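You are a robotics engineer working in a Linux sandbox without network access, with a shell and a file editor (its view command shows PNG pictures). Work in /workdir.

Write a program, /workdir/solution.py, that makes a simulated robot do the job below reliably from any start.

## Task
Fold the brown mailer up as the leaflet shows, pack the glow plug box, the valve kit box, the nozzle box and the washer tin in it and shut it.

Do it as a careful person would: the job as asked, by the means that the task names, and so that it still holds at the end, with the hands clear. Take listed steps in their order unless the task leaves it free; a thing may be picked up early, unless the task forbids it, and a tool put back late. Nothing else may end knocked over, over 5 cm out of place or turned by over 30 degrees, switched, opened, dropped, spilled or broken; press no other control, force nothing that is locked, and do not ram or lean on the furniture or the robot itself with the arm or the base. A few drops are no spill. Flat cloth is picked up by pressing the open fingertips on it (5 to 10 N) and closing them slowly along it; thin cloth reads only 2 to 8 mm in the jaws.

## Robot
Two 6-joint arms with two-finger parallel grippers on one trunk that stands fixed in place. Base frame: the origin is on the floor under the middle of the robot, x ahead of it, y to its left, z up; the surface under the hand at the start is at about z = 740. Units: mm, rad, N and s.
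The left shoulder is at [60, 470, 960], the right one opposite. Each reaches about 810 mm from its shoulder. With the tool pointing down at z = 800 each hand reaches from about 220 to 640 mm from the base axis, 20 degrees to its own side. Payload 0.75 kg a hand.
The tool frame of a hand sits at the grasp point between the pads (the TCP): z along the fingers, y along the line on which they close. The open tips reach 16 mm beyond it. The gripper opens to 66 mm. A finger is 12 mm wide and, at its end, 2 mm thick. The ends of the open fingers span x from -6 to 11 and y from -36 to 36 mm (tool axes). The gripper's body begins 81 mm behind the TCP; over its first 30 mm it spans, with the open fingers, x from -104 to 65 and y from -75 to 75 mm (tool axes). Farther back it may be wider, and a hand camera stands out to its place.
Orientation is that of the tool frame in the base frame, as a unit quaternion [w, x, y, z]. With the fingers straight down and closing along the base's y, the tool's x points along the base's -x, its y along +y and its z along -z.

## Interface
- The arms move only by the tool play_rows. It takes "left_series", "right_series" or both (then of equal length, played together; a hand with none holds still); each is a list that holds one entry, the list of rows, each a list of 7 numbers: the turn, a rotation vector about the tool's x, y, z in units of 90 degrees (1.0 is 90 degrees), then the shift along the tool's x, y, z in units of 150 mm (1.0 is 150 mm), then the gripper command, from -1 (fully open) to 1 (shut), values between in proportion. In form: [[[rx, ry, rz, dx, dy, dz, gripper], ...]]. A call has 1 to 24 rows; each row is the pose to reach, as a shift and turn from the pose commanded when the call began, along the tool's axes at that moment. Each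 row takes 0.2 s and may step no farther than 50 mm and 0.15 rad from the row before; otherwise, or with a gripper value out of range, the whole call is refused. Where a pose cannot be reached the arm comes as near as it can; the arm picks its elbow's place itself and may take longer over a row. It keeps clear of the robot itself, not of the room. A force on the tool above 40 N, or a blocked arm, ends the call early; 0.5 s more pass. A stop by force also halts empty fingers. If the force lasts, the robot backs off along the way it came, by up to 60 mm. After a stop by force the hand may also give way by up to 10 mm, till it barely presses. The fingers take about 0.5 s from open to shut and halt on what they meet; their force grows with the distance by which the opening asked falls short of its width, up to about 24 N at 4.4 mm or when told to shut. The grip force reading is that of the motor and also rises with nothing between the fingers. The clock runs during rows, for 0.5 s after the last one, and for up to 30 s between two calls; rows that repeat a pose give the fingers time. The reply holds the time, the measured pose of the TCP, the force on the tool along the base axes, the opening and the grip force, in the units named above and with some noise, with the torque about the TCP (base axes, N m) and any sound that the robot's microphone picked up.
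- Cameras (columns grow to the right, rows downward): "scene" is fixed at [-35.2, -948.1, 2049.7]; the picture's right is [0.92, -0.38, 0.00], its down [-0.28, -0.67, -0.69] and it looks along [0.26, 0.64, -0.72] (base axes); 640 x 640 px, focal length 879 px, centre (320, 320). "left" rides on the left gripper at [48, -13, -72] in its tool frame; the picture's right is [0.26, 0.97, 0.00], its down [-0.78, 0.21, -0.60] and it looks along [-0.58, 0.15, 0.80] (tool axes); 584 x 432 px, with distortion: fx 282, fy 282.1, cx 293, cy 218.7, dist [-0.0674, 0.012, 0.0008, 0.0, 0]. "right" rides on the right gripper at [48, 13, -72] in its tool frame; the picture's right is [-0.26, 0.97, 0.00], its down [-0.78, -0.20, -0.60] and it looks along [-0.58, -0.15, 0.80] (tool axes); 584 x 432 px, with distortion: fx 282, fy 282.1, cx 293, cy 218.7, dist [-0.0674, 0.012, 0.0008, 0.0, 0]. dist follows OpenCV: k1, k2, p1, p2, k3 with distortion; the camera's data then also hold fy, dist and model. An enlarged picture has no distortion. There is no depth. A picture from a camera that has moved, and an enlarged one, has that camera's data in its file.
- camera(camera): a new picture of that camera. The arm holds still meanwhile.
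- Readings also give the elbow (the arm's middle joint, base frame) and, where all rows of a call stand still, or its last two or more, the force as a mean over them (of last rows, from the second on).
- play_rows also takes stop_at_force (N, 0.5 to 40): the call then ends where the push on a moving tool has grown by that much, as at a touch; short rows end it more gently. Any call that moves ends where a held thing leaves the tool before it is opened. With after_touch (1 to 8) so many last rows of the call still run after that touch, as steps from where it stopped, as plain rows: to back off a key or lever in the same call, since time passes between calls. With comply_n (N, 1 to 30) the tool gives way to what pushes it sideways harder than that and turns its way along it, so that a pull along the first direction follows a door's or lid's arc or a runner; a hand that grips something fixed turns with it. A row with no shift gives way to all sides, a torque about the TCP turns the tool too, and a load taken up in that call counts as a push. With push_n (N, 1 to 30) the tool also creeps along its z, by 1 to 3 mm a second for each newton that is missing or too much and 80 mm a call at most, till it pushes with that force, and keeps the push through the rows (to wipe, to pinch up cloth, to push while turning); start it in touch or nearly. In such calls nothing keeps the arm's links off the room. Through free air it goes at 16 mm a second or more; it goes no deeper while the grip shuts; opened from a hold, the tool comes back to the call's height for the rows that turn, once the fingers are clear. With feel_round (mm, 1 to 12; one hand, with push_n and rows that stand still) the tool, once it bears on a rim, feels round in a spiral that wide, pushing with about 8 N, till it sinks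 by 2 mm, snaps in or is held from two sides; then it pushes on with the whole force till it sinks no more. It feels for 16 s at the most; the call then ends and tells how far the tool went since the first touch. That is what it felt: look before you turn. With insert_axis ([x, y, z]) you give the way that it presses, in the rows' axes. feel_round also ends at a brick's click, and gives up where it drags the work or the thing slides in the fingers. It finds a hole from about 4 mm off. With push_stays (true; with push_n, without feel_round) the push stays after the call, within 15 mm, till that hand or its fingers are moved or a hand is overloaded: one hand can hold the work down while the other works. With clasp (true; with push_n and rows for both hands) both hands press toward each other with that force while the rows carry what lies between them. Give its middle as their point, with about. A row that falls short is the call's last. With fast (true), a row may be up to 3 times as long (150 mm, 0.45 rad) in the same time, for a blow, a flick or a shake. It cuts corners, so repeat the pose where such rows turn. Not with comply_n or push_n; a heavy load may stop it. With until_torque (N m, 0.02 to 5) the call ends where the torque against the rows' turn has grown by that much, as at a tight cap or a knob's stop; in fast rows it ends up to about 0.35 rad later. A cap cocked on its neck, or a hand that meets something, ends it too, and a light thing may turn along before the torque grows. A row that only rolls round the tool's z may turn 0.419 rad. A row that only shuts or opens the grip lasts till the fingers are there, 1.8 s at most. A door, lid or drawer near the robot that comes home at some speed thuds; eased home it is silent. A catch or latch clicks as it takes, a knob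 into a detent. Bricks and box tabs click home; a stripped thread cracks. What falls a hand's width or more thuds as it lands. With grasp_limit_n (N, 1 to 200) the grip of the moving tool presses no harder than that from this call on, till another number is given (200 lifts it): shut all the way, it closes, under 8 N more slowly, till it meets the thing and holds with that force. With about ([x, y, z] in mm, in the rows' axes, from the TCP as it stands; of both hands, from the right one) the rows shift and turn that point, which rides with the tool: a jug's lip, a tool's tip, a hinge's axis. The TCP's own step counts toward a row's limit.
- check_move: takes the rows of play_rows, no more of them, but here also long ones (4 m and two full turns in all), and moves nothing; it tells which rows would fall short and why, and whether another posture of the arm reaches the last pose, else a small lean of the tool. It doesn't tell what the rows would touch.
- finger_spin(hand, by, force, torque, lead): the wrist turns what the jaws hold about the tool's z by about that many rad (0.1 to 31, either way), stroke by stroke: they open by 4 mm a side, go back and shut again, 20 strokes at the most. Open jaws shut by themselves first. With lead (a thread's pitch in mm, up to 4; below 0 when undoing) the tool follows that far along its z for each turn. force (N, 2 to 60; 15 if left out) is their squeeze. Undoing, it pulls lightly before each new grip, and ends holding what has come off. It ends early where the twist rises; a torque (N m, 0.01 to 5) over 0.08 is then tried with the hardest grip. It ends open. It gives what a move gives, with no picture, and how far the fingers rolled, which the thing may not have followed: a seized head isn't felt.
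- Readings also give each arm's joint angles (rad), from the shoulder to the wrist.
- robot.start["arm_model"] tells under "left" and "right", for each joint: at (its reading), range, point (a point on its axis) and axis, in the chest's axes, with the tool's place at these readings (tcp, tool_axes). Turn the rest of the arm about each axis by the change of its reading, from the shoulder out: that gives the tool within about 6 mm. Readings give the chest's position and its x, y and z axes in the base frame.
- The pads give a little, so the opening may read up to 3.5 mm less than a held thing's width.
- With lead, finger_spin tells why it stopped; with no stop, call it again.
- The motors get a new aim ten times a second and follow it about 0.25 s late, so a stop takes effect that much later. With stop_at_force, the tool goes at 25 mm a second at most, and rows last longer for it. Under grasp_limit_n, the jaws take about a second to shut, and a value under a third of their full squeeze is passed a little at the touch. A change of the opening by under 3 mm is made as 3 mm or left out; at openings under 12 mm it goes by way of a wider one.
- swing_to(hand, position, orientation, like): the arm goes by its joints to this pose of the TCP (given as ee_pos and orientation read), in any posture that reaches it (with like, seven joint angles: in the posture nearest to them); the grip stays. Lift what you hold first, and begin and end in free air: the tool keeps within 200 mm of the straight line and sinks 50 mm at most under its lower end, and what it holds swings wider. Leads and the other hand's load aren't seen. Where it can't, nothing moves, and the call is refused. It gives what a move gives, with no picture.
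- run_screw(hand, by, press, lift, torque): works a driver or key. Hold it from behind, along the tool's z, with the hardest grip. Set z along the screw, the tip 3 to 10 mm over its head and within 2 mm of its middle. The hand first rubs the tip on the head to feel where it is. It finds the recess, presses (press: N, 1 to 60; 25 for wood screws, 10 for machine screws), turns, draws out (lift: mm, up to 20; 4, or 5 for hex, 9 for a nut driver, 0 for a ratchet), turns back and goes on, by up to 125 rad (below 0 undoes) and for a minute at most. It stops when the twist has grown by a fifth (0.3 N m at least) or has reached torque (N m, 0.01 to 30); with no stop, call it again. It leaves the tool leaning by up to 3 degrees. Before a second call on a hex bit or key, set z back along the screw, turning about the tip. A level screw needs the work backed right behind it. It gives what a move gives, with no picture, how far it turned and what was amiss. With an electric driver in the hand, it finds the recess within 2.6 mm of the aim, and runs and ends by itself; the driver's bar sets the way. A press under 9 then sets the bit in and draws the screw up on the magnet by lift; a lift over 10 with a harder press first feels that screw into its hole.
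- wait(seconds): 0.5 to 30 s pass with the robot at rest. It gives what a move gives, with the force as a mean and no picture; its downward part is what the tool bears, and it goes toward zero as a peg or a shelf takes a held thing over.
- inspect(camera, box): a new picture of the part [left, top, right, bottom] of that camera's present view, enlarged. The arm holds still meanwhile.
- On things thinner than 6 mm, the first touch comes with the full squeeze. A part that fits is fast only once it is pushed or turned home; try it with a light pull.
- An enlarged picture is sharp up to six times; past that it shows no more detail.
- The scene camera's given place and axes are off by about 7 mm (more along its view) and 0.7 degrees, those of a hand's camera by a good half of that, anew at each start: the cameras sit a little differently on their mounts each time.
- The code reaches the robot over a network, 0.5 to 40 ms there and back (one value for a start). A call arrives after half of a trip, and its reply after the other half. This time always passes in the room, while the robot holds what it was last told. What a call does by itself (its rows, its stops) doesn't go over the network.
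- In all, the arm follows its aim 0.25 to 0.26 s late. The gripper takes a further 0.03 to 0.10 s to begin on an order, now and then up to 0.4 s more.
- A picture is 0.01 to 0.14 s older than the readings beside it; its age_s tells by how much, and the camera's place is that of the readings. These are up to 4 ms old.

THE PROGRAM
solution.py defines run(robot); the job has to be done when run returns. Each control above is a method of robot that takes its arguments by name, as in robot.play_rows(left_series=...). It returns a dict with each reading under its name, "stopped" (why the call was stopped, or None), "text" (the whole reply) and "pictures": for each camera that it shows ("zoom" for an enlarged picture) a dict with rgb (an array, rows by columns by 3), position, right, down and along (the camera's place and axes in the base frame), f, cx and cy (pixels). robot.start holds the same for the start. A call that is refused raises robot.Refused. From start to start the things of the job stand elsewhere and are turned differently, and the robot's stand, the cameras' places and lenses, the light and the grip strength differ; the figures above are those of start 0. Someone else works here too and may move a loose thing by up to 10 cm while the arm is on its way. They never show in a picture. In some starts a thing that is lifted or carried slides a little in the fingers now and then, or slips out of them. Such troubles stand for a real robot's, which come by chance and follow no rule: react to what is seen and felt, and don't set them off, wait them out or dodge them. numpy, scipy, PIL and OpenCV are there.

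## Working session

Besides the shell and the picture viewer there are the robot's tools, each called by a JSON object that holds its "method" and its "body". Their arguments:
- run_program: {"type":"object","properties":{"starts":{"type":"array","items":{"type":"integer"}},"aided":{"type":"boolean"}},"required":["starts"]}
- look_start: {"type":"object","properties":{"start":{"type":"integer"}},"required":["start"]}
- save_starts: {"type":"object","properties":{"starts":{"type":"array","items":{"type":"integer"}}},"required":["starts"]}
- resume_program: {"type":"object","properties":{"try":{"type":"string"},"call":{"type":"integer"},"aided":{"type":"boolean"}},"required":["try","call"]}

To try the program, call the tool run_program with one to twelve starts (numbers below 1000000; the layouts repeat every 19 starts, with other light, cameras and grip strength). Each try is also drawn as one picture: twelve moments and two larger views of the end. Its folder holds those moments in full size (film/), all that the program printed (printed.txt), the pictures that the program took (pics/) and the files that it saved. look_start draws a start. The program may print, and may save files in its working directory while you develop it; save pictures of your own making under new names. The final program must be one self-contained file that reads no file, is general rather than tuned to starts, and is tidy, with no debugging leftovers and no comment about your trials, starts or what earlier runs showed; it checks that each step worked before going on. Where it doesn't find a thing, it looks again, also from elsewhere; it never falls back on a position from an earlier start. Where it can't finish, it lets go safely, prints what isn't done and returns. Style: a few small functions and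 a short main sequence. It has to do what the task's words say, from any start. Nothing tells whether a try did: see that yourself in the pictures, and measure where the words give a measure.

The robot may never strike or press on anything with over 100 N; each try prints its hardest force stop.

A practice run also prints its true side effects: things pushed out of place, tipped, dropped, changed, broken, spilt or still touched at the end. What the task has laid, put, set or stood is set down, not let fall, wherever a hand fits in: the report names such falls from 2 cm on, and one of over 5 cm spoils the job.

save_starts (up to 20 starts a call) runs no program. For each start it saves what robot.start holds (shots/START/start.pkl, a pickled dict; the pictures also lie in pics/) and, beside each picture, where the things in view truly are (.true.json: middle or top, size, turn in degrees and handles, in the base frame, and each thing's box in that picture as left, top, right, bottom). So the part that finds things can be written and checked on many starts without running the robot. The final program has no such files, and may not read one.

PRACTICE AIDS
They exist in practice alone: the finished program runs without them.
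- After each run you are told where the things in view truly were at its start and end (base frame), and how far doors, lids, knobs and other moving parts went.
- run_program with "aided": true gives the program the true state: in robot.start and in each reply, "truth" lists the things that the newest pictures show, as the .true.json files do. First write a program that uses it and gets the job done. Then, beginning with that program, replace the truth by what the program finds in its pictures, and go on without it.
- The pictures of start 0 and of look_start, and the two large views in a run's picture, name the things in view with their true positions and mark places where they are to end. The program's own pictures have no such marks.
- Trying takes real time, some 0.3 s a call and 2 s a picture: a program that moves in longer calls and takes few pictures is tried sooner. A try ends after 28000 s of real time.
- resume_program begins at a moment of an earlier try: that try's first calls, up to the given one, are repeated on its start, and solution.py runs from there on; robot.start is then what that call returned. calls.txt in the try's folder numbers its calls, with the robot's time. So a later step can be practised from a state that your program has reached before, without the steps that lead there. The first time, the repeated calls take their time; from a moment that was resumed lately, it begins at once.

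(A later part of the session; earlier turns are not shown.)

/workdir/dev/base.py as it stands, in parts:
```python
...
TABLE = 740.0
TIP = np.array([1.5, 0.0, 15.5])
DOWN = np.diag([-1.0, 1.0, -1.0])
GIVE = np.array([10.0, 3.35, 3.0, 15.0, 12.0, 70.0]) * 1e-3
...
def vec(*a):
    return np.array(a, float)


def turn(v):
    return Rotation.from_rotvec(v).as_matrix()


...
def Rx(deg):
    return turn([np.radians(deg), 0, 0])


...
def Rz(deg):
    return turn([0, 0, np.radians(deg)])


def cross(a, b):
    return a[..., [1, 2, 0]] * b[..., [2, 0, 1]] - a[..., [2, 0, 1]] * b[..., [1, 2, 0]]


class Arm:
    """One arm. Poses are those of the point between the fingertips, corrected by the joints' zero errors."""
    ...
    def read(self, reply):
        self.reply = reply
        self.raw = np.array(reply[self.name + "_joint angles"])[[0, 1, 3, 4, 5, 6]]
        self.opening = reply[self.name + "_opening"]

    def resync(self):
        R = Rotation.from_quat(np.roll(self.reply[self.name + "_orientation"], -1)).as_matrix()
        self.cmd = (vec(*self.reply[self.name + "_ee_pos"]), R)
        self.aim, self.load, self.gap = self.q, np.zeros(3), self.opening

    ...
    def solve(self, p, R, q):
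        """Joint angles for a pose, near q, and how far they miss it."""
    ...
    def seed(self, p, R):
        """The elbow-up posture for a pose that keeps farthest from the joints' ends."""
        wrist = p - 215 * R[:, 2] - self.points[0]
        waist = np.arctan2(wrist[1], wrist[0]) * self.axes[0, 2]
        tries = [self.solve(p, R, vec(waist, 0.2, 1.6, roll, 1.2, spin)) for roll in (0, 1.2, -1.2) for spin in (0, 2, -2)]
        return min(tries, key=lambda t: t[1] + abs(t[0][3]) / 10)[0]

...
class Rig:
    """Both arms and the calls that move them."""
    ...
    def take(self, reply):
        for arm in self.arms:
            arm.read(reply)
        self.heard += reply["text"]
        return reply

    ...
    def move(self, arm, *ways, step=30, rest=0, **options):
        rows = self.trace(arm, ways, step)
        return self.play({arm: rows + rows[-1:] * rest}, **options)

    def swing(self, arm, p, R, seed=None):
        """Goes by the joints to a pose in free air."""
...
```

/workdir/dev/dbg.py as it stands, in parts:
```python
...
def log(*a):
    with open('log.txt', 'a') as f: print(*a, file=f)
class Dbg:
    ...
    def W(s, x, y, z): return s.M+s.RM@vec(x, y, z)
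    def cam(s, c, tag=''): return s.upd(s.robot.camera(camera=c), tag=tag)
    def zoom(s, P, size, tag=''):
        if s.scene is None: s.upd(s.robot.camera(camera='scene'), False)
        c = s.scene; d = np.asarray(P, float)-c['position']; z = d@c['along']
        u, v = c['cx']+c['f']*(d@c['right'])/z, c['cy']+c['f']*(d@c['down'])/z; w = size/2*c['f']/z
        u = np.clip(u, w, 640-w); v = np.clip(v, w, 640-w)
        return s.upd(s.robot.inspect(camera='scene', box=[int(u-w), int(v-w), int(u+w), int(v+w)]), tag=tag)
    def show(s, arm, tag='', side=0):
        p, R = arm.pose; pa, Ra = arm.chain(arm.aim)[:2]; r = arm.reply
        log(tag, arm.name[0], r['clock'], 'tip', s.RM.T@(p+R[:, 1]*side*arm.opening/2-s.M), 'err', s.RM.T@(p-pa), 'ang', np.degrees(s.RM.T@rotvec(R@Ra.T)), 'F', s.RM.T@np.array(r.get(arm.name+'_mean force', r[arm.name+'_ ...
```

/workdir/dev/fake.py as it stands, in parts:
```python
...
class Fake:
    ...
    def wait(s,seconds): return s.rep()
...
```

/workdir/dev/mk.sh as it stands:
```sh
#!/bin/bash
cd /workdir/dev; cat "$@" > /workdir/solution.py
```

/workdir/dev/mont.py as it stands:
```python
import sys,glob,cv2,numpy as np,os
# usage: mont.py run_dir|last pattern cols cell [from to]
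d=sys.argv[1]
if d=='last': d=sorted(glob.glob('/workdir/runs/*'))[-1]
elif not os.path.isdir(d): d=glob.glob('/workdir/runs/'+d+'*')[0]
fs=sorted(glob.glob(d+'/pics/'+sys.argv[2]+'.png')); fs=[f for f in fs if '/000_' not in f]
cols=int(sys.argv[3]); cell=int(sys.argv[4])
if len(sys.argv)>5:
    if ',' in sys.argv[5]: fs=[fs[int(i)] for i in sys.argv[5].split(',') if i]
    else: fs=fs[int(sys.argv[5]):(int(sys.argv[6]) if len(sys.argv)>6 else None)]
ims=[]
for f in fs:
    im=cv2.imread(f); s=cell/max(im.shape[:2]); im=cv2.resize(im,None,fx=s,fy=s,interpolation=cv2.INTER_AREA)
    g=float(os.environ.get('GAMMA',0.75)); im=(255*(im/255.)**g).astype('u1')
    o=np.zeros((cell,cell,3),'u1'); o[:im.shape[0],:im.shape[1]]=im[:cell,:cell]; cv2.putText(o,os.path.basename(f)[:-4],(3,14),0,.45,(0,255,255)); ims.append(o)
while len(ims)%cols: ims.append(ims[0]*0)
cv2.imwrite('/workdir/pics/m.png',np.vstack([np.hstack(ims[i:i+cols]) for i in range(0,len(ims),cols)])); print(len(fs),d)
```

{"method": "resume_program", "body": {"try": "014_start5", "call": 96, "aided": true}}

```text
start 5: the program ran to its end; ended at 238 s after 44 calls; force stops 0; side effects: mailer lid is still touched; picture: runs/015_start5/film.png
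truly, at the start (base frame, mm): brown mailer middle [372.0, 10.0, 741.0], turned -89.0 degrees; glow plug box middle [288.0, -296.0, 762.0], turned 87.0 degrees; brown mailer inside top [376.0, 10.0, 743.0], turned -89.0 degrees; valve kit box middle [348.0, -333.0, 761.0], turned 87.0 degrees; nozzle box middle [462.0, -354.0, 762.0], turned 81.0 degrees; washer tin middle [422.0, -269.0, 761.0], turned 84.0 degrees; brown mailer front wall middle [290.0, 8.0, 741.0], turned to 0.0 degrees (shut 90.0, open 0.0); brown mailer right front ear middle [293.0, -105.0, 741.0], turned to -0.0 degrees (shut 90.0, open 0.0); spares board middle [379.0, -306.0, 746.0], turned 84.0 degrees; blue cloth middle [291.0, -491.0, 758.0], its own corners [[414.0, -477.0, 751.0], [360.0, -548.0, 741.0], [197.0, -462.0, 741.0], [310.0, -402.0, 748.0]], 26% lying open; brown mailer right outer wall middle [375.0, -113.0, 741.0], turned to -0.0 degrees (shut 90.0, open 0.0); brown mailer left front ear middle [289.0, 122.0, 741.0], turned to -0.0 degrees (shut 90.0, open 0.0); brown mailer right wall top middle [375.0, -145.0, 741.0], turned to 0.0 degrees (shut 90.0, open 0.0); brown mailer left outer wall middle [370.0, 132.0, 741.0], turned to -0.0 degrees (shut 90.0, open 0.0); brown mailer back wall middle [456.0, 11.0, 741.0], turned to -0.0 degrees (shut 90.0, open 0.0); brown mailer right inner wall middle [376.0, -177.0, 741.0], turned to 0.0 degrees (shut 90.0, open 0.0)
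truly, at the end (base frame, mm): brown mailer middle [375.0, 12.0, 742.0], turned -90.0 degrees; glow plug box middle [288.0, -296.0, 762.0], turned 87.0 degrees; brown mailer inside top [379.0, 12.0, 743.0], turned -90.0 degrees; valve kit box middle [348.0, -333.0, 761.0], turned 87.0 degrees; nozzle box middle [462.0, -354.0, 762.0], turned 81.0 degrees; washer tin middle [422.0, -269.0, 761.0], turned 84.0 degrees; brown mailer lid middle [539.0, 12.0, 741.0], turned to 0.0 degrees (shut 90.0, open 0.0); brown mailer back wall middle [458.0, 12.0, 741.0], turned to -0.0 degrees (shut 90.0, open 0.0); brown mailer left lid wing middle [539.0, 108.0, 757.0], turned to 47.6 degrees (shut 90.0, open 0.0); brown mailer tuck flap middle [617.0, 12.0, 742.0], turned to 0.1 degrees (shut 90.0, open 0.0); brown mailer right lid wing middle [540.0, -91.0, 742.0], turned to 0.1 degrees (shut 90.0, open 0.0); brown mailer left back ear middle [456.0, 125.0, 742.0], turned to 0.1 degrees (shut 90.0, open 0.0); brown mailer right back ear middle [456.0, -102.0, 742.0], turned to 0.0 degrees (shut 90.0, open 0.0); brown mailer left outer wall middle [374.0, 134.0, 742.0], turned to 0.0 degrees (shut 90.0, open 0.0); brown mailer left wall top middle [374.0, 166.0, 742.0], turned to -0.0 degrees (shut 90.0, open 0.0); brown mailer left inner wall middle [374.0, 198.0, 742.0], turned to -0.0 degrees (shut 90.0, open 0.0)
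truly, parts that move: brown mailer front wall turns from 90 (shut) to 0 (open) degrees: 0 at the start, 0 to 0 on the way, 0 at the end; brown mailer right front ear turns from 90 (shut) to 0 (open) degrees: -0 at the start, -0 to -0 on the way, -0 at the end; brown mailer right outer wall turns from 90 (shut) to 0 (open) degrees: -0 at the start, -0 to -0 on the way, -0 at the end; brown mailer left front ear turns from 90 (shut) to 0 (open) degrees: -0 at the start, -0 to -0 on the way, -0 at the end; brown mailer right wall top turns from 90 (shut) to 0 (open) degrees: 0 at the start, 0 to 0 on the way, 0 at the end; brown mailer left outer wall turns from 90 (shut) to 0 (open) degrees: -0 at the start, -0 to -0 on the way, 0 at the end; brown mailer back wall turns from 90 (shut) to 0 (open) degrees: -0 at the start, -0 to -0 on the way, -0 at the end; brown mailer right inner wall turns from 90 (shut) to 0 (open) degrees: 0 at the start, 0 to 0 on the way, 0 at the end
```

```bash
cd /workdir; cat runs/015_start5/log.txt | cut -c1-170
```

```text
    LLW=75 [([374.0, 12.0, 742.0], -90.0, 0)]
150 l 157.3 tip [179.   49.6  25.9] err [3.9 1.8 5.1] ang [-0.5 -0.4  0.1] F [-11.4   8.4   5.6] op 66.0 0.0
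   150 LLW=145 [([374.0, 12.0, 742.0], -90.0, 0)]
   free LLW=79 [([374.0, 12.0, 742.0], -90.0, 0)]
150 l 162.8 tip [176.9  51.9  26.2] err [2.2 2.3 5.2] ang [-0.1 -0.5  0.2] F [-12.3   8.8   3.4] op 66.0 0.0
   150 LLW=144 [([374.0, 12.0, 742.0], -90.0, 0)]
   free LLW=84 [([374.0, 12.0, 742.0], -90.0, 0)]
150 l 193.8 tip [177.   51.1  24.5] err [2.2 1.6 3.6] ang [-0.2 -0.5 -0. ] F [-12.4   8.6   4. ] op 66.0 0.2
   150 LLW=146 [([374.0, 12.0, 742.0], -90.0, 0)]
   free LLW=85 [([374.0, 12.0, 742.0], -90.0, 0)]
165 l 199.4 tip [177.3  46.2  16. ] err [2.4 0.4 4.2] ang [-0.2 -0.4 -0.1] F [-12.9  10.3   4.8] op 66.0 0.0
   165 LLW=163 [([374.0, 12.0, 742.0], -90.0, 0)]
   free LLW=90 [([374.0, 12.0, 742.0], -90.0, 0)]
175 l 205.5 tip [177.7  43.8  11.3] err [ 2.6 -0.7  6.1] ang [-0.4 -1.  -0.1] F [-12.2   7.7   6. ] op 66.0 0.0
   175 LLW=172 [([374.0, 12.0, 742.0], -90.0, 0)]
   free LLW=95 [([374.0, 12.0, 742.0], -90.0, 0)]
185 l 212.0 tip [178.5  42.1  10.7] err [ 3.6 -2.1 12.2] ang [-0.8 -0.8  0.2] F [-15.3   9.2   9.7] op 65.7 0.0
   185 LLW=172 [([374.0, 12.0, 742.0], -90.0, 0)]
   free LLW=98 [([374.0, 12.0, 742.0], -90.0, 0)]
200 l 218.9 tip [179.4  41.7  10.9] err [ 4.6 -4.2 22.3] ang [-1.6 -0.6  0.1] F [-6.5  7.3 17.9] op 65.1 0.0
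   200 LLW=172 [([374.0, 12.0, 742.0], -90.0, 0)]
   free LLW=101 [([375.0, 12.0, 742.0], -90.0, 0)]
70 l 226.1 tip [173.   92.4  39. ] err [-0.4 -3.   1.4] ang [-0.2 -0.3 -0. ] F [13.3 -7.5 -5.4] op 66.0 0.0
   70 LLW=54 [([375.0, 12.0, 742.0], -90.0, 0)]
   free LLW=104 [([375.0, 12.0, 742.0], -90.0, 0)]
45 l 230.4 tip [173.9 106.9  31.1] err [ 0.5 -2.4  2.3] ang [-0.2 -0.6 -0.3] F [ 9.2 -4.5 -5. ] op 66.0 0.0
   45 LLW=36 [([375.0, 12.0, 742.0], -90.0, 0)]
   free LLW=68 [([375.0, 12.0, 742.0], -90.0, 0)]
20 l 235.6 tip [173.1 115.9  18.1] err [-0.2 -2.3  3.2] ang [-0.2 -0.7 -0.4] F [ 3.2 -1.5  3.7] op 66.0 0.1
   20 LLW=16 [([375.0, 12.0, 742.0], -90.0, 0)]
   free LLW=48 [([375.0, 12.0, 742.0], -90.0, 0)]
```

```bash
cd /workdir; tail -1 runs/015_start5/calls.txt | cut -c1-200; cat > dev/e12.py <<'E'
def run(robot):
    rig = Rig(robot); d = Dbg(rig); L, Rt = rig.arms
    L.zero = vec(-10.42, -12.45, 16.8, 44.39, -31.78, 29.46)/1000; Rt.zero = vec(-8.47, 1.78, -2.83, 23.02, -1.35, -53.94)/1000
    L.resync(); Rt.resync()
    d.cam('left')
    M, RM = vec(375, 12, 740), Rz(0.5); d.M, d.RM = M, RM; W = lambda *a: M+RM@vec(*a)
    R = RM@Rx(-45)@DOWN; T = R@vec(0, 33, 0)
    rig.swing(L, W(175, 90, 75)-T, R, L.q); d.cam('left', 'clear')
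    def at(a, r=50, n=0):
        c, s = np.cos(np.radians(a)), np.sin(np.radians(a))
        return (W(175, 81+r*c, 2+r*s)-T, None, None, RM@vec(0, -n*c, -n*s))
    arc = lambda a, b: [at(x, 38) for x in np.linspace(a, b, 2+int(abs(b-a))//12)]
    rig.move(L, at(50, 72), at(20, 70), at(20, 38))
    for top, hold in ((100, 0), (100, 10)):
        rig.move(L, *arc(20, top), step=10, rest=1); d.show(L, str(top), 1)
        if hold: rig.take(robot.wait(seconds=hold))
        d.cam('left', str(top))
        rig.move(L, *arc(top, 20), step=10, rest=1); d.cam('left', 'free')
    rig.move(Rt, (Rt.pose[0]+vec(0, 0, 60), None, None, vec(0, 0, 0)))
    rig.swing(Rt, vec(380, -300, 950), DOWN)
    rig.move(L, at(20, 70), (W(100, 140, 120),))
    # lever on the left inner wall / front wall
    def lever(H, u, r, dd, x, tops, name):
        u = RM@u; ax = np.cross(u, vec(0, 0, 1))
        R0 = np.array([np.cross(u*x, vec(0, 0, -1)), u*x, vec(0, 0, -1)]).T
        A = H-u*dd+vec(0, 0, 3)
        def pose(phi, g, N, up=0):
            Rr = turn(ax*np.radians(phi))@R0
            return (A+Rr[:, 1]*x*g/2+vec(0, 0, up), Rr, g, vec(0, 0, -N))
        rig.swing(L, *pose(-2.3, 66, 0, 70)[:2])
        rig.move(L, pose(-2.3, 66, 0, 10), rest=1); d.show(L, name, -x)
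        rig.move(L, pose(-2.3, 66, 0), pose(-2.3, 66, 6), pose(-2.3, 66, 12), step=4, rest=1); d.show(L, 'down', -x); d.cam('left')
        rig.move(L, pose(-2.6, r+dd-2, 12), rest=3); d.show(L, 'shut', -x); d.cam('left')
        for th in tops:
            c, s = np.cos(np.radians(th)), np.sin(np.radians(th))
            rig.move(L, pose(np.degrees(np.arctan2(r*s-2.5, dd+r*c)), np.hypot(r*s, dd+r*c)-2, 12), step=5, rest=1); d.show(L, str(th), -x); d.cam('left')
        d.zoom(H, 300)
        rig.move(L, pose(55, 66, 12), pose(30, 66, 0, 20), pose(0, 66, 0, 70)); d.cam('left', 'free')
    lever(W(-54, 0, 0), vec(-1, 0, 0), 49, 9, 1, (10, 20, 35, 50, 65), 'front')
E
cd dev; ./mk.sh base.py dbg.py e12.py; python3 fake.py 5 2>&1 | tail -3
```

```text
140 238.3 s camera
  File "<string>", line 171, in move
  File "<string>", line 144, in trace
Failed: the left hand cannot reach [310.  11. 760.]
```

```bash
cd /workdir/dev; cat > t1.py <<'E'
import pickle
exec(open('base.py').read()); np.set_printoptions(precision=2,suppress=True,linewidth=200)
s=pickle.load(open('../shots/5/start.pkl','rb')); L=Arm('left',s); print(L.limits.T, L.points, L.axes, L.q0)
for c in ((375,12),(368,226),(375,359)):
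  for x in (1,-1):
    u=vec(-1,0,0); ax=np.cross(u,vec(0,0,1)); R0=np.array([np.cross(u*x,vec(0,0,-1)),u*x,vec(0,0,-1)]).T
    p=vec(c[0]-60,c[1],760); q=L.seed(p,R0)
    for phi in (0,20,40,60):
        q,m=L.solve(p,turn(ax*np.radians(phi))@R0,q); print(c,x,phi,q,round(m,1))
E
python3 t1.py
```

```text
[[-3.05 -1.82  0.03 -3.05 -1.83 -3.05]
 [ 3.05  1.22  3.11  3.05  2.2   3.05]] [[  60.   469.8  911.9]
 [  60.   469.8  960. ]
 [ 163.1  252.3 1148.7]
 [ 247.6   73.8 1180. ]
 [ 289.9  -15.5 1195.7]
 [ 288.7  -13.1 1091. ]] [[ 0.    0.   -1.  ]
 [ 0.9   0.43  0.  ]
 [ 0.9   0.43  0.  ]
 [-0.42  0.89 -0.16]
 [ 0.9   0.43 -0.  ]
 [ 0.01 -0.02  1.  ]] [1.13 0.71 0.7  0.   1.75 1.12]
(375, 12) 1 0 [1.06 0.82 1.26 0.   1.06 2.63] 0.0
(375, 12) 1 20 [0.95 0.99 0.96 0.29 1.4  2.44] 0.0
(375, 12) 1 40 [0.86 1.12 0.53 0.53 1.81 2.44] 84.8
(375, 12) 1 60 [0.78 1.12 0.13 1.42 2.1  2.95] 326.5
(375, 12) -1 0 [ 1.06  0.83  1.24 -0.    1.07 -0.51] 0.0
(375, 12) -1 20 [ 0.95  1.    0.94  0.28  1.42 -0.7 ] 0.0
(375, 12) -1 40 [ 0.86  1.12  0.5   0.53  1.83 -0.7 ] 92.5
(375, 12) -1 60 [0.79 1.12 0.13 1.27 2.1  0.12] 294.3
(368, 226) 1 0 [0.77 0.38 2.12 0.   0.64 2.34] 0.0
(368, 226) 1 20 [0.65 0.54 1.88 0.24 1.02 2.06] 0.0
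(368, 226) 1 40 [0.56 0.74 1.63 0.35 1.4  1.95] 0.0
(368, 226) 1 60 [0.51 0.98 1.36 0.44 1.76 1.93] 0.0
(368, 226) -1 0 [ 0.78  0.39  2.11 -0.    0.64 -0.79] 0.0
(368, 226) -1 20 [ 0.65  0.54  1.88  0.24  1.02 -1.08] 0.0
(368, 226) -1 40 [ 0.57  0.75  1.62  0.36  1.4  -1.18] 0.0
(368, 226) -1 60 [ 0.51  0.99  1.35  0.45  1.77 -1.2 ] 0.0
(375, 359) 1 0 [0.4  0.24 2.39 0.   0.51 1.97] 0.0
(375, 359) 1 20 [0.32 0.42 2.12 0.13 0.94 1.79] 0.0
(375, 359) 1 40 [0.27 0.64 1.85 0.18 1.33 1.74] 0.0
(375, 359) 1 60 [0.24 0.88 1.59 0.21 1.7  1.72] 0.0
(375, 359) -1 0 [ 0.42  0.25  2.38 -0.    0.52 -1.15] 0.0
(375, 359) -1 20 [ 0.33  0.42  2.12  0.14  0.94 -1.34] 0.0
(375, 359) -1 40 [ 0.28  0.64  1.85  0.18  1.33 -1.4 ] 0.0
(375, 359) -1 60 [ 0.25  0.89  1.59  0.22  1.7  -1.42] 0.0
```

```bash
cd /workdir/dev; python3 - <<'E'
s=open('e12.py').read()
s=s.replace("lever(W(-54, 0, 0), vec(-1, 0, 0), 49, 9, 1, (10, 20, 35, 50, 65), 'front')","lever(W(-80, 90, 0), vec(0, 1, 0), 51.5, 9, 1, (10, 20, 30, 40), 'ear')").replace("pose(55, 66, 12), pose(30, 66, 0, 20)","pose(33, 66, 12), pose(20, 66, 0, 20)").replace("W(-80, 90, 0)","W(-75, 90, 0)")
open('e12.py','w').write(s)
E
./mk.sh base.py dbg.py e12.py; python3 fake.py 5 2>&1 | tail -3; cat vis0.py; cat a5.py | head -70
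```

```text
ok 5 19 calls 34 s
from scipy.ndimage import map_coordinates
HALF = [[(-112, 11), (-112, 91)], [(-109.5, 93), (-108, 116), (-94, 141.5), (-60, 141.5)], [(-55.5, 142), (-55.5, 153.5)],
        [(-51.5, 155), (-49, 216.5), (-40, 216.5)], [(-16, 216.5), (16, 216.5)], [(40, 216.5), (49, 216.5), (51.5, 155)], [(55.5, 153.5), (55.5, 142)],
        [(60, 141.5), (94, 141.5), (108, 116), (109.5, 100)], [(121, 101), (132, 113), (145, 124), (158, 132), (193, 132), (209, 83)],
        [(217, 78), (250, 78)], [(268.5, 60), (268.5, 0)],
        [(17.3, 85.3), (39.6, 85.3)], [(39.6, 89.7), (17.3, 89.7)], [(-39.6, 85.3), (-17.3, 85.3)], [(-17.3, 89.7), (-39.6, 89.7)]]
def outline(step=4.):
    P = []; N = []; I = []; k = 0
    for line in HALF:
        for a, b in zip(line[:-1], line[1:]):
            a, b = V(*a), V(*b); L = np.linalg.norm(b-a); t = (b-a)/L; n = max(1, int((L-2)/step))
            for f in (np.arange(n)+.5)/n:
                p = a+t*(1+f*(L-2))
                for m in (1, -1):
                    P.append([p[0], p[1]*m, 3]); N.append([-t[1], t[0]*m, 0]); I.append(k+f)
            k += 1
    return np.array(P), np.array(N), np.array(I)
def cam_pose(pic):
    R = np.c_[pic['right'], pic['down'], pic['along']]; return np.array(pic['position'], float), Rot.from_matrix(R).as_matrix()
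def pixels(pic, C):
    z = np.maximum(C[..., 2], 1); x, y = C[..., 0]/z, C[..., 1]/z
    if 'dist' in pic:
        k1, k2, p1, p2, k3 = pic['dist']; r = np.minimum(x*x+y*y, 3); f = 1+r*(k1+r*(k2+r*k3))
        x, y = x*f+2*p1*x*y+p2*(r+2*x*x), y*f+p1*(r+2*y*y)+2*p2*x*y
    return np.stack([pic['cx']+pic['f']*x-.5, pic['cy']+pic.get('fy', pic['f'])*y-.5], -1)
def project(pic, pose, P): return pixels(pic, (P-pose[0])@pose[1])
def sample(img, uv): return map_coordinates(img, [uv[..., 1], uv[..., 0]], order=1, mode='constant', cval=np.nan)
def cardness(rgb):
    f = cv2.GaussianBlur(rgb.astype('f4'), (0, 0), .7)+8; r, g, b = f[..., 0], f[..., 1], f[..., 2]
    return np.log(r), np.log(r/g), np.log(g/b), f.max(2)
def fit_cam(pic, pose, P, N, reach=(30, 20, 12, 8, 5, 3, 3, 2), prior=(12., .08)):
    lr, rg, gb, mx = cardness(pic['rgb']); lin = np.exp(lr)
    p0, R0 = pose
    for w in reach:
        uv = project(pic, pose, P); n = project(pic, pose, P+N*.5)-uv
        t = project(pic, pose, P+np.cross(N, [0, 0, 1])*.5)-uv; t /= np.linalg.norm(t, axis=1)[:, None]
        n -= t*(n*t).sum(1)[:, None]; n /= np.linalg.norm(n, axis=1)[:, None]
        s = np.arange(-w-3, w+3.01, .5); G = uv[:, None]+s[None, :, None]*n[:, None]
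        a = sample(lin, G); c = sample(rg, G); m = sample(mx, G)
        d = (a[:, 4:-8]-a[:, 8:-4])/np.nanmax(np.nan_to_num(a, nan=1), 1)[:, None]
        ok = (c[:, :-12] > .04) & (c[:, :-12] < .45) & ((c[:, 12:] < .03) & (m[:, 12:] > 55) | (w <= 3))
        d = np.nan_to_num(d); sc = np.where(ok, d, 0)*(1-.3*(s[6:-6]/w)**2)
        k = sc.argmax(1).clip(1, sc.shape[1]-2); i = np.arange(len(P))
        good = (sc[i, k] > .12) & (((P-pose[0])@pose[1])[:, 2] > 30)
        den = d[i, k-1]-2*d[i, k]+d[i, k+1]
        off = s[6:-6][k]+np.clip(.25*(d[i, k-1]-d[i, k+1])/np.minimum(den, -1e-6), -.3, .3)
        tgt = uv+off[:, None]*n
        for it in range(4):
            def res(x): return ((project(pic, (pose[0]+x[:3], Rot.from_rotvec(x[3:]).as_matrix()@pose[1]), P[good])-tgt[good])*n[good]).sum(1)
            e = res(np.zeros(6)); h = V(.1, .1, .1, 1e-3, 1e-3, 1e-3); J = np.stack([(res(np.eye(6)[j]*h[j])-e)/h[j] for j in range(6)], 1)
            sg = max(w/4., .6); W = 1/(1+(e/sg)**2)**2/sg**2/4
            Pr = np.diag(1/np.repeat(prior, 3)**2); x0 = np.r_[pose[0]-p0, rv(pose[1]@R0.T)]
            H = J.T@(J*W[:, None])+Pr
            x = -np.linalg.solve(H, J.T@(W*e)+Pr@x0)
            pose = (pose[0]+x[:3], Rot.from_rotvec(x[3:]).as_matrix()@pose[1])
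    e = np.full(len(P), np.nan); e[good] = res(np.zeros(6))
    return pose, e, H
def coarse(pic, pose, P, N, about):
    lr, rg, gb, mx = cardness(pic['rgb'])
    m = np.where(mx < 55, 0, np.where((rg > .04) & (rg < .45), 1., -1.)).astype('f4'); m = cv2.GaussianBlur(m, (0, 0), 3)
    Pi, Po = (P-N*5)[::3], (P+N*5)[::3]; best = (-1e9, pose)
    g = np.radians(np.arange(-7.5, 7.6, 1.5))
    for r in np.stack(np.meshgrid(g, g, g), -1).reshape(-1, 3):
        E = Rot.from_rotvec(r).as_matrix(); q = (about+E@(pose[0]-about), E@pose[1])
        sc = np.nansum(sample(m, project(pic, q, Pi))-sample(m, project(pic, q, Po)))
        if sc > best[0]: best = (sc, q)
    return best[1]
exec(open('lib0.py').read()); exec(open('kin0.py').read()); exec(open('vis0.py').read())
from scipy.optimize import least_squares
np.set_printoptions(precision=2)
D=pickle.load(open('/workdir/runs/004_start5/log.pkl','rb')); st=D['start']
F=pickle.load(open('fits.pkl','rb'))
for h in ('left','right'):
    K=Kin(st['arm_model'][h],np.array(st['chest position']))
    S=[f for f in F if f['h']==h and f['n']>130]
    for f in S:
        p,R,J,A,P=K.fk(f['q'],True)
        lev=lambda X:-np.array([np.cross(A[i],X-P[i])[2]/1000 for i in range(6)])
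        hand=p-R[:,2]*115-R[:,0]*12
        f['tau']=9.81*(lev((P[1]+P[2])/2)*.8*V(0,1,0,0,0,0)+lev((P[2]+P[4])/2)*.75*V(0,1,1,0,0,0)+lev(hand)*.9)
        f['cp']=f['Rt'].T@(f['cam0'][0]-f['tcp']); f['cR']=f['Rt'].T@f['cam0'][1]
    cp=np.mean([f['cp'] for f in S],0); cR=Rot.from_matrix([f['cR'] for f in S]).mean().as_matrix()
    print(h,len(S),cp,np.std([f['cp'] for f in S],0),cR.T.round(4).tolist())
    for name,mask in (('off',[1,1,0,0,0]),('off+flex',[1,1,1,0,0]),('off+flex+lash',[1,1,1,1,0]),('all',[1,1,1,1,1])):
        m=np.repeat(mask,6)
        def res(x,raw=False):
            x=x*m; o=[]
            for f in S:
                q=f['q']+(x[0:6]+x[12:18]*f['tau']+x[18:24]*np.tanh(f['tau']/.03))/1000
                p,R=K.fk(q); p=p+x[24:27]; c=p+R@(cp+x[6:9]); Rc=R@Rot.from_rotvec(x[9:12]/1000).as_matrix()@cR
                E=f['cam'][1]@Rc.T
                if raw: o.append(np.r_[f['cam'][0]+E@(p-c)-p,np.degrees(rv(E))])
                else: o.append(np.r_[f['cam'][0]+E@(p-c)-p,rv(E)*200])
            return np.array(o) if raw else np.r_[np.ravel(o),x/np.r_[[50]*6,[3]*3,[6]*3,[10]*6,[20]*6,[2]*6]]
        s=least_squares(res,np.zeros(30),loss='soft_l1'); x=s.x*m
        print(name,'res',res(s.x,True).std(0)); print('   off',x[:6],'cam',x[6:12],'\n   flex',x[12:18],'lash',x[18:24],x[24:27])
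```

{"method": "resume_program", "body": {"try": "015_start5", "call": 140, "aided": true}}

```text
start 5: the program crashed; ended at 261 s after 14 calls; force stops 0; side effects: mailer lid is still touched; picture: runs/016_start5/film.png
truly, at the start (base frame, mm): brown mailer middle [372.0, 10.0, 741.0], turned -89.0 degrees; glow plug box middle [288.0, -296.0, 762.0], turned 87.0 degrees; brown mailer inside top [376.0, 10.0, 743.0], turned -89.0 degrees; valve kit box middle [348.0, -333.0, 761.0], turned 87.0 degrees; nozzle box middle [462.0, -354.0, 762.0], turned 81.0 degrees; washer tin middle [422.0, -269.0, 761.0], turned 84.0 degrees; brown mailer front wall middle [290.0, 8.0, 741.0], turned to 0.0 degrees (shut 90.0, open 0.0); brown mailer right front ear middle [293.0, -105.0, 741.0], turned to -0.0 degrees (shut 90.0, open 0.0); spares board middle [379.0, -306.0, 746.0], turned 84.0 degrees; blue cloth middle [291.0, -491.0, 758.0], its own corners [[414.0, -477.0, 751.0], [360.0, -548.0, 741.0], [197.0, -462.0, 741.0], [310.0, -402.0, 748.0]], 26% lying open; brown mailer right outer wall middle [375.0, -113.0, 741.0], turned to -0.0 degrees (shut 90.0, open 0.0); brown mailer left front ear middle [289.0, 122.0, 741.0], turned to -0.0 degrees (shut 90.0, open 0.0); brown mailer right wall top middle [375.0, -145.0, 741.0], turned to 0.0 degrees (shut 90.0, open 0.0); brown mailer left outer wall middle [370.0, 132.0, 741.0], turned to -0.0 degrees (shut 90.0, open 0.0); brown mailer back wall middle [456.0, 11.0, 741.0], turned to -0.0 degrees (shut 90.0, open 0.0); brown mailer right inner wall middle [376.0, -177.0, 741.0], turned to 0.0 degrees (shut 90.0, open 0.0)
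truly, at the end (base frame, mm): brown mailer middle [375.0, 12.0, 742.0], turned -90.0 degrees; glow plug box middle [288.0, -296.0, 762.0], turned 87.0 degrees; brown mailer inside top [379.0, 12.0, 743.0], turned -90.0 degrees; valve kit box middle [348.0, -333.0, 761.0], turned 87.0 degrees; nozzle box middle [462.0, -354.0, 762.0], turned 81.0 degrees; washer tin middle [422.0, -269.0, 761.0], turned 84.0 degrees; brown mailer lid middle [539.0, 12.0, 741.0], turned to 0.0 degrees (shut 90.0, open 0.0); brown mailer left lid wing middle [539.0, 102.0, 761.0], turned to 67.4 degrees (shut 90.0, open 0.0); brown mailer back wall middle [458.0, 12.0, 741.0], turned to -0.0 degrees (shut 90.0, open 0.0); brown mailer tuck flap middle [617.0, 12.0, 742.0], turned to 0.1 degrees (shut 90.0, open 0.0); brown mailer left back ear middle [456.0, 125.0, 742.0], turned to 0.1 degrees (shut 90.0, open 0.0); brown mailer right lid wing middle [540.0, -91.0, 742.0], turned to 0.1 degrees (shut 90.0, open 0.0); brown mailer right back ear middle [456.0, -102.0, 742.0], turned to 0.0 degrees (shut 90.0, open 0.0); brown mailer left outer wall middle [374.0, 134.0, 742.0], turned to 0.0 degrees (shut 90.0, open 0.0); brown mailer left wall top middle [374.0, 166.0, 742.0], turned to -0.0 degrees (shut 90.0, open 0.0); brown mailer left inner wall middle [374.0, 198.0, 742.0], turned to -0.0 degrees (shut 90.0, open 0.0)
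truly, parts that move: brown mailer front wall turns from 90 (shut) to 0 (open) degrees: 0 at the start, 0 to 0 on the way, 0 at the end; brown mailer right front ear turns from 90 (shut) to 0 (open) degrees: -0 at the start, -0 to -0 on the way, -0 at the end; brown mailer right outer wall turns from 90 (shut) to 0 (open) degrees: -0 at the start, -0 to -0 on the way, -0 at the end; brown mailer left front ear turns from 90 (shut) to 0 (open) degrees: -0 at the start, -0 to -0 on the way, -0 at the end; brown mailer right wall top turns from 90 (shut) to 0 (open) degrees: 0 at the start, 0 to 0 on the way, 0 at the end; brown mailer left outer wall turns from 90 (shut) to 0 (open) degrees: -0 at the start, -0 to -0 on the way, 0 at the end; brown mailer back wall turns from 90 (shut) to 0 (open) degrees: -0 at the start, -0 to -0 on the way, -0 at the end; brown mailer right inner wall turns from 90 (shut) to 0 (open) degrees: 0 at the start, 0 to 0 on the way, 0 at the end
Traceback (most recent call last):
  File "solution.py", line 237, in run
    rig.move(Rt, (Rt.pose[0]+vec(0, 0, 60), None, None, vec(0, 0, 0)))
    ~~~~~~~~^^^^^^^^^^^^^^^^^^^^^^^^^^^^^^^^^^^^^^^^^^^^^^^^^^^^^^^^^^
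  File "solution.py", line 172, in move
    return self.play({arm: rows + rows[-1:] * rest}, **options)
           ~~~~~~~~~^^^^^^^^^^^^^^^^^^^^^^^^^^^^^^^^^^^^^^^^^^^
  File "solution.py", line 163, in play
    reply = self.take(self.robot.play_rows(**series, **options))
                      ~~~~~~~~~~~~~~~~~~~~^^^^^^^^^^^^^^^^^^^^^
Refused: row 1 steps farther than a row can; nothing moved
```

```bash
cd /workdir; cat runs/016_start5/log.txt | cut -c1-170; python3 dev/mont.py last '*' 4 380 5 17
```

```text
    LLW=48 [([375.0, 12.0, 742.0], -90.0, 0)]
   clear LLW=48 [([375.0, 12.0, 742.0], -90.0, 0)]
100 l 243.3 tip [176.4  77.6  40.8] err [1.9 1.8 1.5] ang [-0.2 -0.4  0.2] F [-12.8   7.4   2.4] op 66.0 0.0
   100 LLW=97 [([375.0, 12.0, 742.0], -90.0, 0)]
   free LLW=67 [([375.0, 12.0, 742.0], -90.0, 0)]
100 l 248.0 tip [176.9  77.5  41.2] err [2.5 1.6 1.8] ang [-0.2 -0.2  0.1] F [-13.    8.1   3.1] op 66.0 0.0
   100 LLW=97 [([375.0, 12.0, 742.0], -90.0, 0)]
   free LLW=67 [([375.0, 12.0, 742.0], -90.0, 0)]
2 /workdir/runs/016_start5
```

View /workdir/pics/m.png

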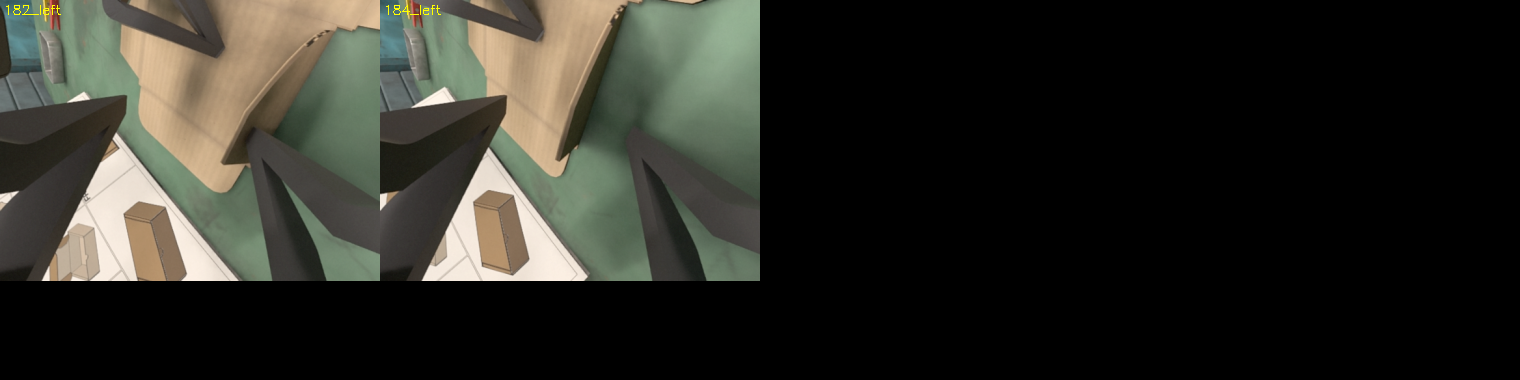

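```bash
cd /workdir/dev; cat > see.py <<'E'


def panels():
    """The blank's panels: parent, a point on the crease, the way from the crease to the far edge, and the outline."""
    def both(half):
        return half + [(x, -y) for x, y in half[::-1]]

    found = {"base": (None, (0, 0), (1, 0), both([(-54, 93), (54, 93)])),
             "front": ("base", (-54, 0), (-1, 0), both([(-112, 11), (-112, 91), (-54, 91)])),
             "back": ("base", (54, 0), (1, 0), both([(54, 91), (112, 91)])),
             "lid": ("back", (112, 0), (1, 0), both([(112, 83), (217, 83)])),
             "flap": ("lid", (217, 0), (1, 0), both([(217, 78), (250, 78), (263, 73), (268.5, 60)]))}
    ear = [(57, 90), (57, 141.5), (94, 141.5), (108, 116), (109.5, 90)]
    for s, side in ((1, "L"), (-1, "R")):
        for name, parent, x, y, outline in (
                ("front ear", "front", -83, 90, [(-x, y) for x, y in ear]), ("back ear", "back", 83, 90, ear),
                ("wing", "lid", 175, 82, [(113, 82), (121, 101), (132, 113), (145, 124), (158, 132), (193, 132), (209.5, 82)]),
                ("outer", "base", 0, 93, [(-55.5, 93), (-55.5, 151), (55.5, 151), (55.5, 93)]),
                ("top", "outer" + side, 0, 151, [(-55.5, 151), (-52, 158), (52, 158), (55.5, 151)]),
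                ("inner", "top" + side, 0, 158, [(-51.5, 158), (-49, 216.5), (49, 216.5), (51.5, 158)])):
            found[name + side] = (parent, (x, s * y), (0, s), [(x, s * y) for x, y in outline])
    return {name: (parent, vec(*at, 1.5), vec(*way, 0), cv2.convexHull(np.array(outline, "f4"))[:, 0].astype(float))
            for name, (parent, at, way, outline) in found.items()}


def rims(step=4):
    """Points along every panel's outline, with the outward direction and the panel's number."""
    rows = []
    for k, (_, _, _, outline) in enumerate(PANELS.values()):
        for a, b in zip(outline, np.roll(outline, -1, 0)):
            length = np.linalg.norm(b - a)
            t, n = (b - a) / length, max(1, int((length - 3) / step))
            rows += [(*(a + t * (1.5 + f * (length - 3))), 1.5, t[1], -t[0], 0, k) for f in (np.arange(n) + 0.5) / n]
    rows = np.array(rows)
    x, y = np.abs(rows[:, :2]).T
    rows = rows[~((rows[:, 0] < -111) & (y < 13) | (y > 216) & (x > 15) & (x < 41))]
    return rows[:, :3], rows[:, 3:6], rows[:, 6].astype(int)


PANELS = panels()
NAMES = list(PANELS)
RIM, RIM_OUT, RIM_PANEL = rims()


class Mailer:
    """The mailer's place (x, y, turn in degrees) and the angle of each crease."""

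    def __init__(self, place, angles=None):
        self.place, self.angles = vec(*place), dict(angles or dict.fromkeys(NAMES, 0.0))

    @property
    def R(self):
        return Rz(self.place[2])

    def at(self, x, y, z=0.0):
        return vec(*self.place[:2], TABLE) + self.R @ vec(x, y, z)

    def frames(self):
        """For each panel the turn and shift that take it from the flat blank into the room."""
        found = {"base": (self.R, self.at(0, 0))}
        folds = turn([cross(way, UP) * np.radians(self.angles[name]) for name, (_, _, way, _) in PANELS.items()])
        for E, (name, (parent, crease, _, _)) in zip(folds[1:], list(PANELS.items())[1:]):
            R, t = found[parent]
            found[name] = (R @ E, t + R @ (crease - E @ crease))
        return np.array([f[0] for f in found.values()]), np.array([f[1] for f in found.values()])

    def rim(self, eye):
        """The outline points on the faces turned to the eye, their outward directions and the faces' normals."""
        R, t = (a[RIM_PANEL] for a in self.frames())
        P, normal = np.einsum("nij,nj->ni", R, RIM) + t, R[:, :, 2]
        normal = normal * np.sign(((eye - P) * normal).sum(1))[:, None]
        return P + 1.5 * normal, np.einsum("nij,nj->ni", R, RIM_OUT), normal

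    def meets(self, eye, P):
        """How far along the lines of sight through P the first panel lies (1 is at P)."""
        first = np.full(len(P), np.inf)
        for R, t, (_, _, _, outline) in zip(*self.frames(), PANELS.values()):
            e, d = (eye - t) @ R, (P - eye) @ R
            f = (1.5 + 1.5 * np.sign(e[2]) - e[2]) / (d[:, 2] + 1e-9)
            hit, side = (e + f[:, None] * d)[:, None, :2] - outline, np.roll(outline, -1, 0) - outline
            inside = (side[:, 0] * hit[..., 1] - side[:, 1] * hit[..., 0] > 0).all(1) & (f > 0)
            first = np.where(inside, np.minimum(first, f), first)
        return first


class View:
    """A picture and the place it was taken from."""

    def __init__(self, picture, pose=None):
        self.picture = picture
        axes = Rotation.from_matrix(np.c_[picture["right"], picture["down"], picture["along"]]).as_matrix()
        self.p, self.R = pose or (vec(*picture["position"]), axes)
        self.rgb = cv2.GaussianBlur(picture["rgb"].astype("f4"), (0, 0), 0.7) + 8
        self.red = np.clip(np.log(self.rgb[..., 0] / self.rgb[..., 1]), -0.2, 0.25)
        self.free = np.ones(self.red.shape, "f4")

    def project(self, P, pose=None):
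        p, R = pose or (self.p, self.R)
        c, C = self.picture, (P - p) @ R
        x, y = C[..., 0] / np.maximum(C[..., 2], 1), C[..., 1] / np.maximum(C[..., 2], 1)
        k1, k2, p1, p2, k3 = c.get("dist", np.zeros(5))
        r = np.minimum(x * x + y * y, 3)
        f = 1 + r * (k1 + r * (k2 + r * k3))
        x, y = x * f + 2 * p1 * x * y + p2 * (r + 2 * x * x), y * f + p1 * (r + 2 * y * y) + 2 * p2 * x * y
        return np.stack([c["cx"] + c["f"] * x - 0.5, c["cy"] + c.get("fy", c["f"]) * y - 0.5], -1)

    def hide_fingers(self, p, R, opening):
        for s in (1, -1):
            corners = p + (FINGER * vec(1, s, 1) + vec(0, s * opening / 2, 0)) @ R.T
            hull = cv2.convexHull(self.project(corners).clip(-3000, 3000).astype("i4"))
            cv2.fillConvexPoly(self.free, hull, 0)
        self.free = cv2.erode(self.free, np.ones((17, 17)))

    def chart(self, middle, half, cell, z=TABLE):
        """The pixels that show a square of the level plane z; rows run along x and columns along y."""
        g = np.arange(-half, half, cell)
        return self.project(np.stack(np.broadcast_arrays(middle[0] + g[:, None], middle[1] + g, z), -1))


def sample(image, uv):
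    uv = np.asarray(uv, "f4").reshape(len(uv), -1, 2)
    return cv2.remap(image, uv[..., 0], uv[..., 1], cv2.INTER_LINEAR)


def visible(view, mailer):
    """Which outline points can be seen, and which of them stand against something else than card."""
    P, out, normal = mailer.rim(view.p)
    ray = (P - view.p) / np.linalg.norm(P - view.p, axis=1)[:, None]
    slant = -(ray * normal).sum(1)
    seen = (sample(view.free, view.project(P))[:, 0] > 0.99) & (mailer.meets(view.p, P) > 0.985) & (slant > 0.15)
    behind = mailer.meets(view.p, P + out * (4 / np.maximum(slant, 0.4))[:, None])
    return seen & (behind > 1.04), np.isinf(behind)


def edges(view, mailer, reach, pick):
    """Searches across the outline for the picture's edge: its pixels, their normals and how clear it is."""
    seen, clear = visible(view, mailer)
    index = np.flatnonzero(seen & pick & (clear | (reach <= 4)))
    P, out, normal = (a[index] for a in mailer.rim(view.p))
    if len(index) < 5:
        return index, P[:, :2], P[:, :2], np.zeros(len(index))
    uv = view.project(P)
    t = view.project(P + cross(out, normal)) - uv
    n = t[:, ::-1] * (1, -1) / np.linalg.norm(t, axis=1)[:, None]
    n *= np.sign((n * (view.project(P + out) - uv)).sum(1))[:, None]
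    s = np.arange(-reach - 3.5, reach + 3.6, 0.5)
    line = uv[:, None] + s[:, None] * n[:, None]
    rgb, red, free, s = sample(view.rgb, line), sample(view.red, line), sample(view.free, line), s[7:-7]
    a, b = rgb[:, 5:-9], rgb[:, 9:-5]
    step = np.linalg.norm(a - b, axis=2) / (np.linalg.norm(rgb[:, 2:-12] + rgb[:, 12:-2], axis=2) + 100) * 2
    gate = np.where(clear[index, None], np.clip((red[:, :-14] - red[:, 14:]) / 0.2, 0, 1), 0.6)
    score = step * gate * free[:, :-14] * free[:, 14:] * (1 - 0.3 * (s / reach) ** 2)
    i, k = np.arange(len(index)), score.argmax(1).clip(1, len(s) - 2)
    bend = np.minimum(step[i, k - 1] - 2 * step[i, k] + step[i, k + 1], -1e-6)
    shift = s[k] + np.clip(0.25 * (step[i, k - 1] - step[i, k + 1]) / bend, -0.3, 0.3)
    return index, uv + shift[:, None] * n, n, np.clip(score[i, k] / 0.06 - 0.6, 0, 1)


def fit(view, mailer, doubts, reaches, camera=(0.7, 0.002), place=(30, 30, 10)):
    """Moves the camera, the mailer and the creases named in doubts (degrees) till the outline lies on the edges."""
    names, (p0, R0), first = list(doubts), (view.p, view.R), Mailer(mailer.place, mailer.angles)
    spread = np.r_[np.repeat(camera, 3), place, list(doubts.values())]
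    x = np.zeros(len(spread))

    def state(x):
        x = x * spread
        angles = {**first.angles, **{name: first.angles[name] + d for name, d in zip(names, x[9:])}}
        return Mailer(first.place + x[6:9], angles), (p0 + x[:3], turn(x[3:6]) @ R0)

    def misses(x):
        model, pose = state(x)
        return ((view.project(model.rim(view.p)[0][index], pose) - uv) * n).sum(1)

    for reach in reaches:
        index, uv, n, weight = edges(view, mailer, reach, np.ones(len(RIM), bool))
        e = misses(x)
        J, noise = np.stack([(misses(x + d) - e) / 1e-3 for d in np.eye(len(x)) * 1e-3], 1), max(reach / 4, 0.6)
        for _ in range(4):
            w = weight / (1 + (e / noise) ** 2) ** 2 / (2 * noise) ** 2
            d = -np.linalg.solve(J.T @ (J * w[:, None]) + np.eye(len(x)), J.T @ (w * e) + x)
            x, e = x + d, e + J @ d
        model, (view.p, view.R) = state(x)
        mailer.place, mailer.angles = model.place, model.angles
    view.matched = (index, (weight > 0.3) & (np.abs(e) < 1.5))
    return view.matched[1].sum() / max(len(index), 60)


def search(view, mailer, middle, half, turns):
    """Where the mailer's flat parts match the red-to-green steps of the table's plane best."""
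    uv = view.chart(middle, half + 300, 4, TABLE + 3)
    chart, known = sample(view.red, uv), sample(view.free, uv)
    chart = np.where(np.abs(chart) > 0.249, 0.1, chart) * known
    best = (-np.inf, None)
    for angle in turns:
        P, out, _ = Mailer((0, 0, angle), mailer.angles).rim(vec(0, 0, 1e5))
        lone = np.isinf(Mailer((0, 0, angle), mailer.angles).meets(vec(0, 0, 1e5), P + 7 * out)) & (P[:, 2] < TABLE + 6)
        pattern = np.zeros((151, 151), "f4")
        for sign in (1, -1):
            np.add.at(pattern, tuple(np.round((P - sign * 7 * out)[lone, :2] / 4 + 75).astype(int).T), sign)
        match = cv2.matchTemplate(cv2.GaussianBlur(chart.astype("f4"), (0, 0), 1.2), pattern, cv2.TM_CCORR)
        i, j = np.unravel_index(match.argmax(), match.shape)
        best = max(best, (match[i, j] / lone.sum(), (middle[0] - half + 4 * i, middle[1] - half + 4 * j, angle)))
    return best
E
python3 - <<'E'
s=open('/workdir/dev/base.py').read()
s=s.replace('''DOWN = np.diag''','''UP = np.array([0.0, 0.0, 1.0])
FINGER = np.array([[x, y, z] for z, xs, ys in ((0, (-6, 6), (0, 2.5)), (-70, (-28, 28), (0, 26))) for x in xs for y in ys], float)
DOWN = np.diag''')
open('/workdir/dev/base.py','w').write(s)
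E
cat > t2.py <<'E'
import pickle,json,time
exec(open('base.py').read()); exec(open('see.py').read()); np.set_printoptions(precision=1,suppress=True,linewidth=200)
def draw(view,m):
    im=np.ascontiguousarray(view.picture['rgb'][...,::-1]); im=(255*(im/255.)**.8).astype('u1'); im[view.free<1]//=2
    idx,ok=view.matched; uv=view.project(m.rim(view.p)[0][idx])
    for (u,v),o in zip(uv,ok): cv2.circle(im,(int(u*16),int(v*16)),14,(255,255,0) if o else (0,0,255),-1,cv2.LINE_AA,4)
    return im
if __name__=='__main__':
  ims=[]
  for n in range(19):
    s=pickle.load(open(f'../shots/{n}/start.pkl','rb')); T=[t for t in json.load(open(f'../shots/{n}/pics/000_scene.true.json'))['things'] if t['name']=='brown mailer']
    t0=time.time(); v=View(s['pictures']['scene']); m=Mailer((0,0,0))
    sc,m.place=search(v,m,(420,150),320,np.arange(0,360,4.)); m.place=vec(*m.place); p0=m.place.copy()
    q=fit(v,m,{},(8,5,3,2),camera=(7,.012)); 
    L=Arm('left',s); w=View(s['pictures']['left']); w.hide_fingers(*L.pose,L.opening); m2=Mailer(m.place)
    sc2,pl=search(w,m2,m.place,60,m.place[2]+np.arange(-9,10,1.5)); m2.place=vec(*pl)
    q2=fit(w,m2,{},(24,16,10,6,4,3,2),camera=(10,.06),place=(.01,.01,.01))
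    print(n,round(sc,2),p0,m.place,round(q,2),T and (T[0]['centre'][:2],T[0]['yaw']+90),'hand',round(sc2,2),round(q2,2),w.matched[1].sum(),round(time.time()-t0,1)); ims.append(cv2.resize(draw(w,m2),None,fx=.66,fy=.66,interpolation=cv2.INTER_AREA))
  ims.append(ims[0]*0); cv2.imwrite('../pics/m.png',np.vstack([np.hstack(ims[i:i+4]) for i in range(0,20,4)]))
E
python3 t2.py
```

```text
0 0.18 [368. 214.   4.] [360.6 233.2   3.4] 0.67 ([368.0, 226.0], 4.0) hand 0.15 0.95 249 0.9
1 0.18 [380. 158.  24.] [390.6 152.5  25.7] 0.98 ([397.0, 155.0], 26.0) hand 0.14 0.58 149 0.7
2 0.19 [444. 222.  24.] [432.3 236.9  23.1] 0.92 ([438.0, 228.0], 23.0) hand 0.13 0.95 217 0.9
3 0.16 [400. 222.  20.] [401.2 230.6  21.6] 0.72 ([403.0, 209.0], 22.0) hand 0.13 0.94 221 1.0
4 0.22 [384. 326.  24.] [373.5 322.9  23.3] 0.95 ([379.0, 329.0], 24.0) hand 0.13 0.94 164 0.9
5 0.22 [384.  -2.   0.] [382.4  16.7  -0.4] 0.92 ([372.0, 10.0], 1.0) hand 0.12 0.96 235 0.9
6 0.22 [376. 206.  20.] [374.4 214.1  19.4] 0.94 ([377.0, 210.0], 19.0) hand 0.15 1.0 212 0.9
7 0.22 [452. 218.  36.] [443.3 217.4  37.3] 0.97 ([441.0, 225.0], 38.0) hand 0.17 0.97 217 0.9
8 0.25 [344. 238.  24.] [344.3 239.9  23.1] 0.97 ([360.0, 241.0], 23.0) hand 0.09 0.98 165 0.9
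9 0.22 [392. 202. 356.] [398.9 233.6 356.9] 0.96 ([388.0, 231.0], -2.0) hand 0.19 0.96 254 0.9
10 0.23 [376. 170.   8.] [379.3 173.5   7.9] 0.98 ([378.0, 193.0], 9.0) hand 0.15 0.94 238 0.9
11 0.2 [348. 134.  12.] [343.2 139.9  11.6] 0.91 ([353.0, 149.0], 12.0) hand 0.06 0.78 170 1.0
12 0.19 [468. 330. 300.] [471.5 336.2 301.3] 0.78 ([481.0, 341.0], -59.0) hand 0.17 0.93 205 1.1
13 0.16 [316. 314.  12.] [308.5 332.    9.8] 0.91 ([302.0, 328.0], 10.0) hand 0.13 0.88 146 1.1
14 0.19 [392. 114.  12.] [395.  132.3  13.3] 0.92 ([388.0, 127.0], 14.0) hand 0.21 0.99 264 0.9
15 0.26 [388. 358.  24.] [374.6 368.1  23.1] 0.98 ([375.0, 359.0], 23.0) hand 0.12 0.82 136 0.8
16 0.05 [380. 130.   4.] [381.3 156.9   2. ] 0.81 ([375.0, 136.0], 2.0) hand 0.16 0.92 252 0.9
17 0.22 [368. 318.  12.] [368.7 311.5  12.1] 0.92 ([371.0, 315.0], 13.0) hand 0.16 0.98 214 0.8
18 0.15 [372. 262.  16.] [371.3 277.9  15.4] 0.62 ([372.0, 259.0], 16.0) hand 0.1 0.95 123 0.9
```

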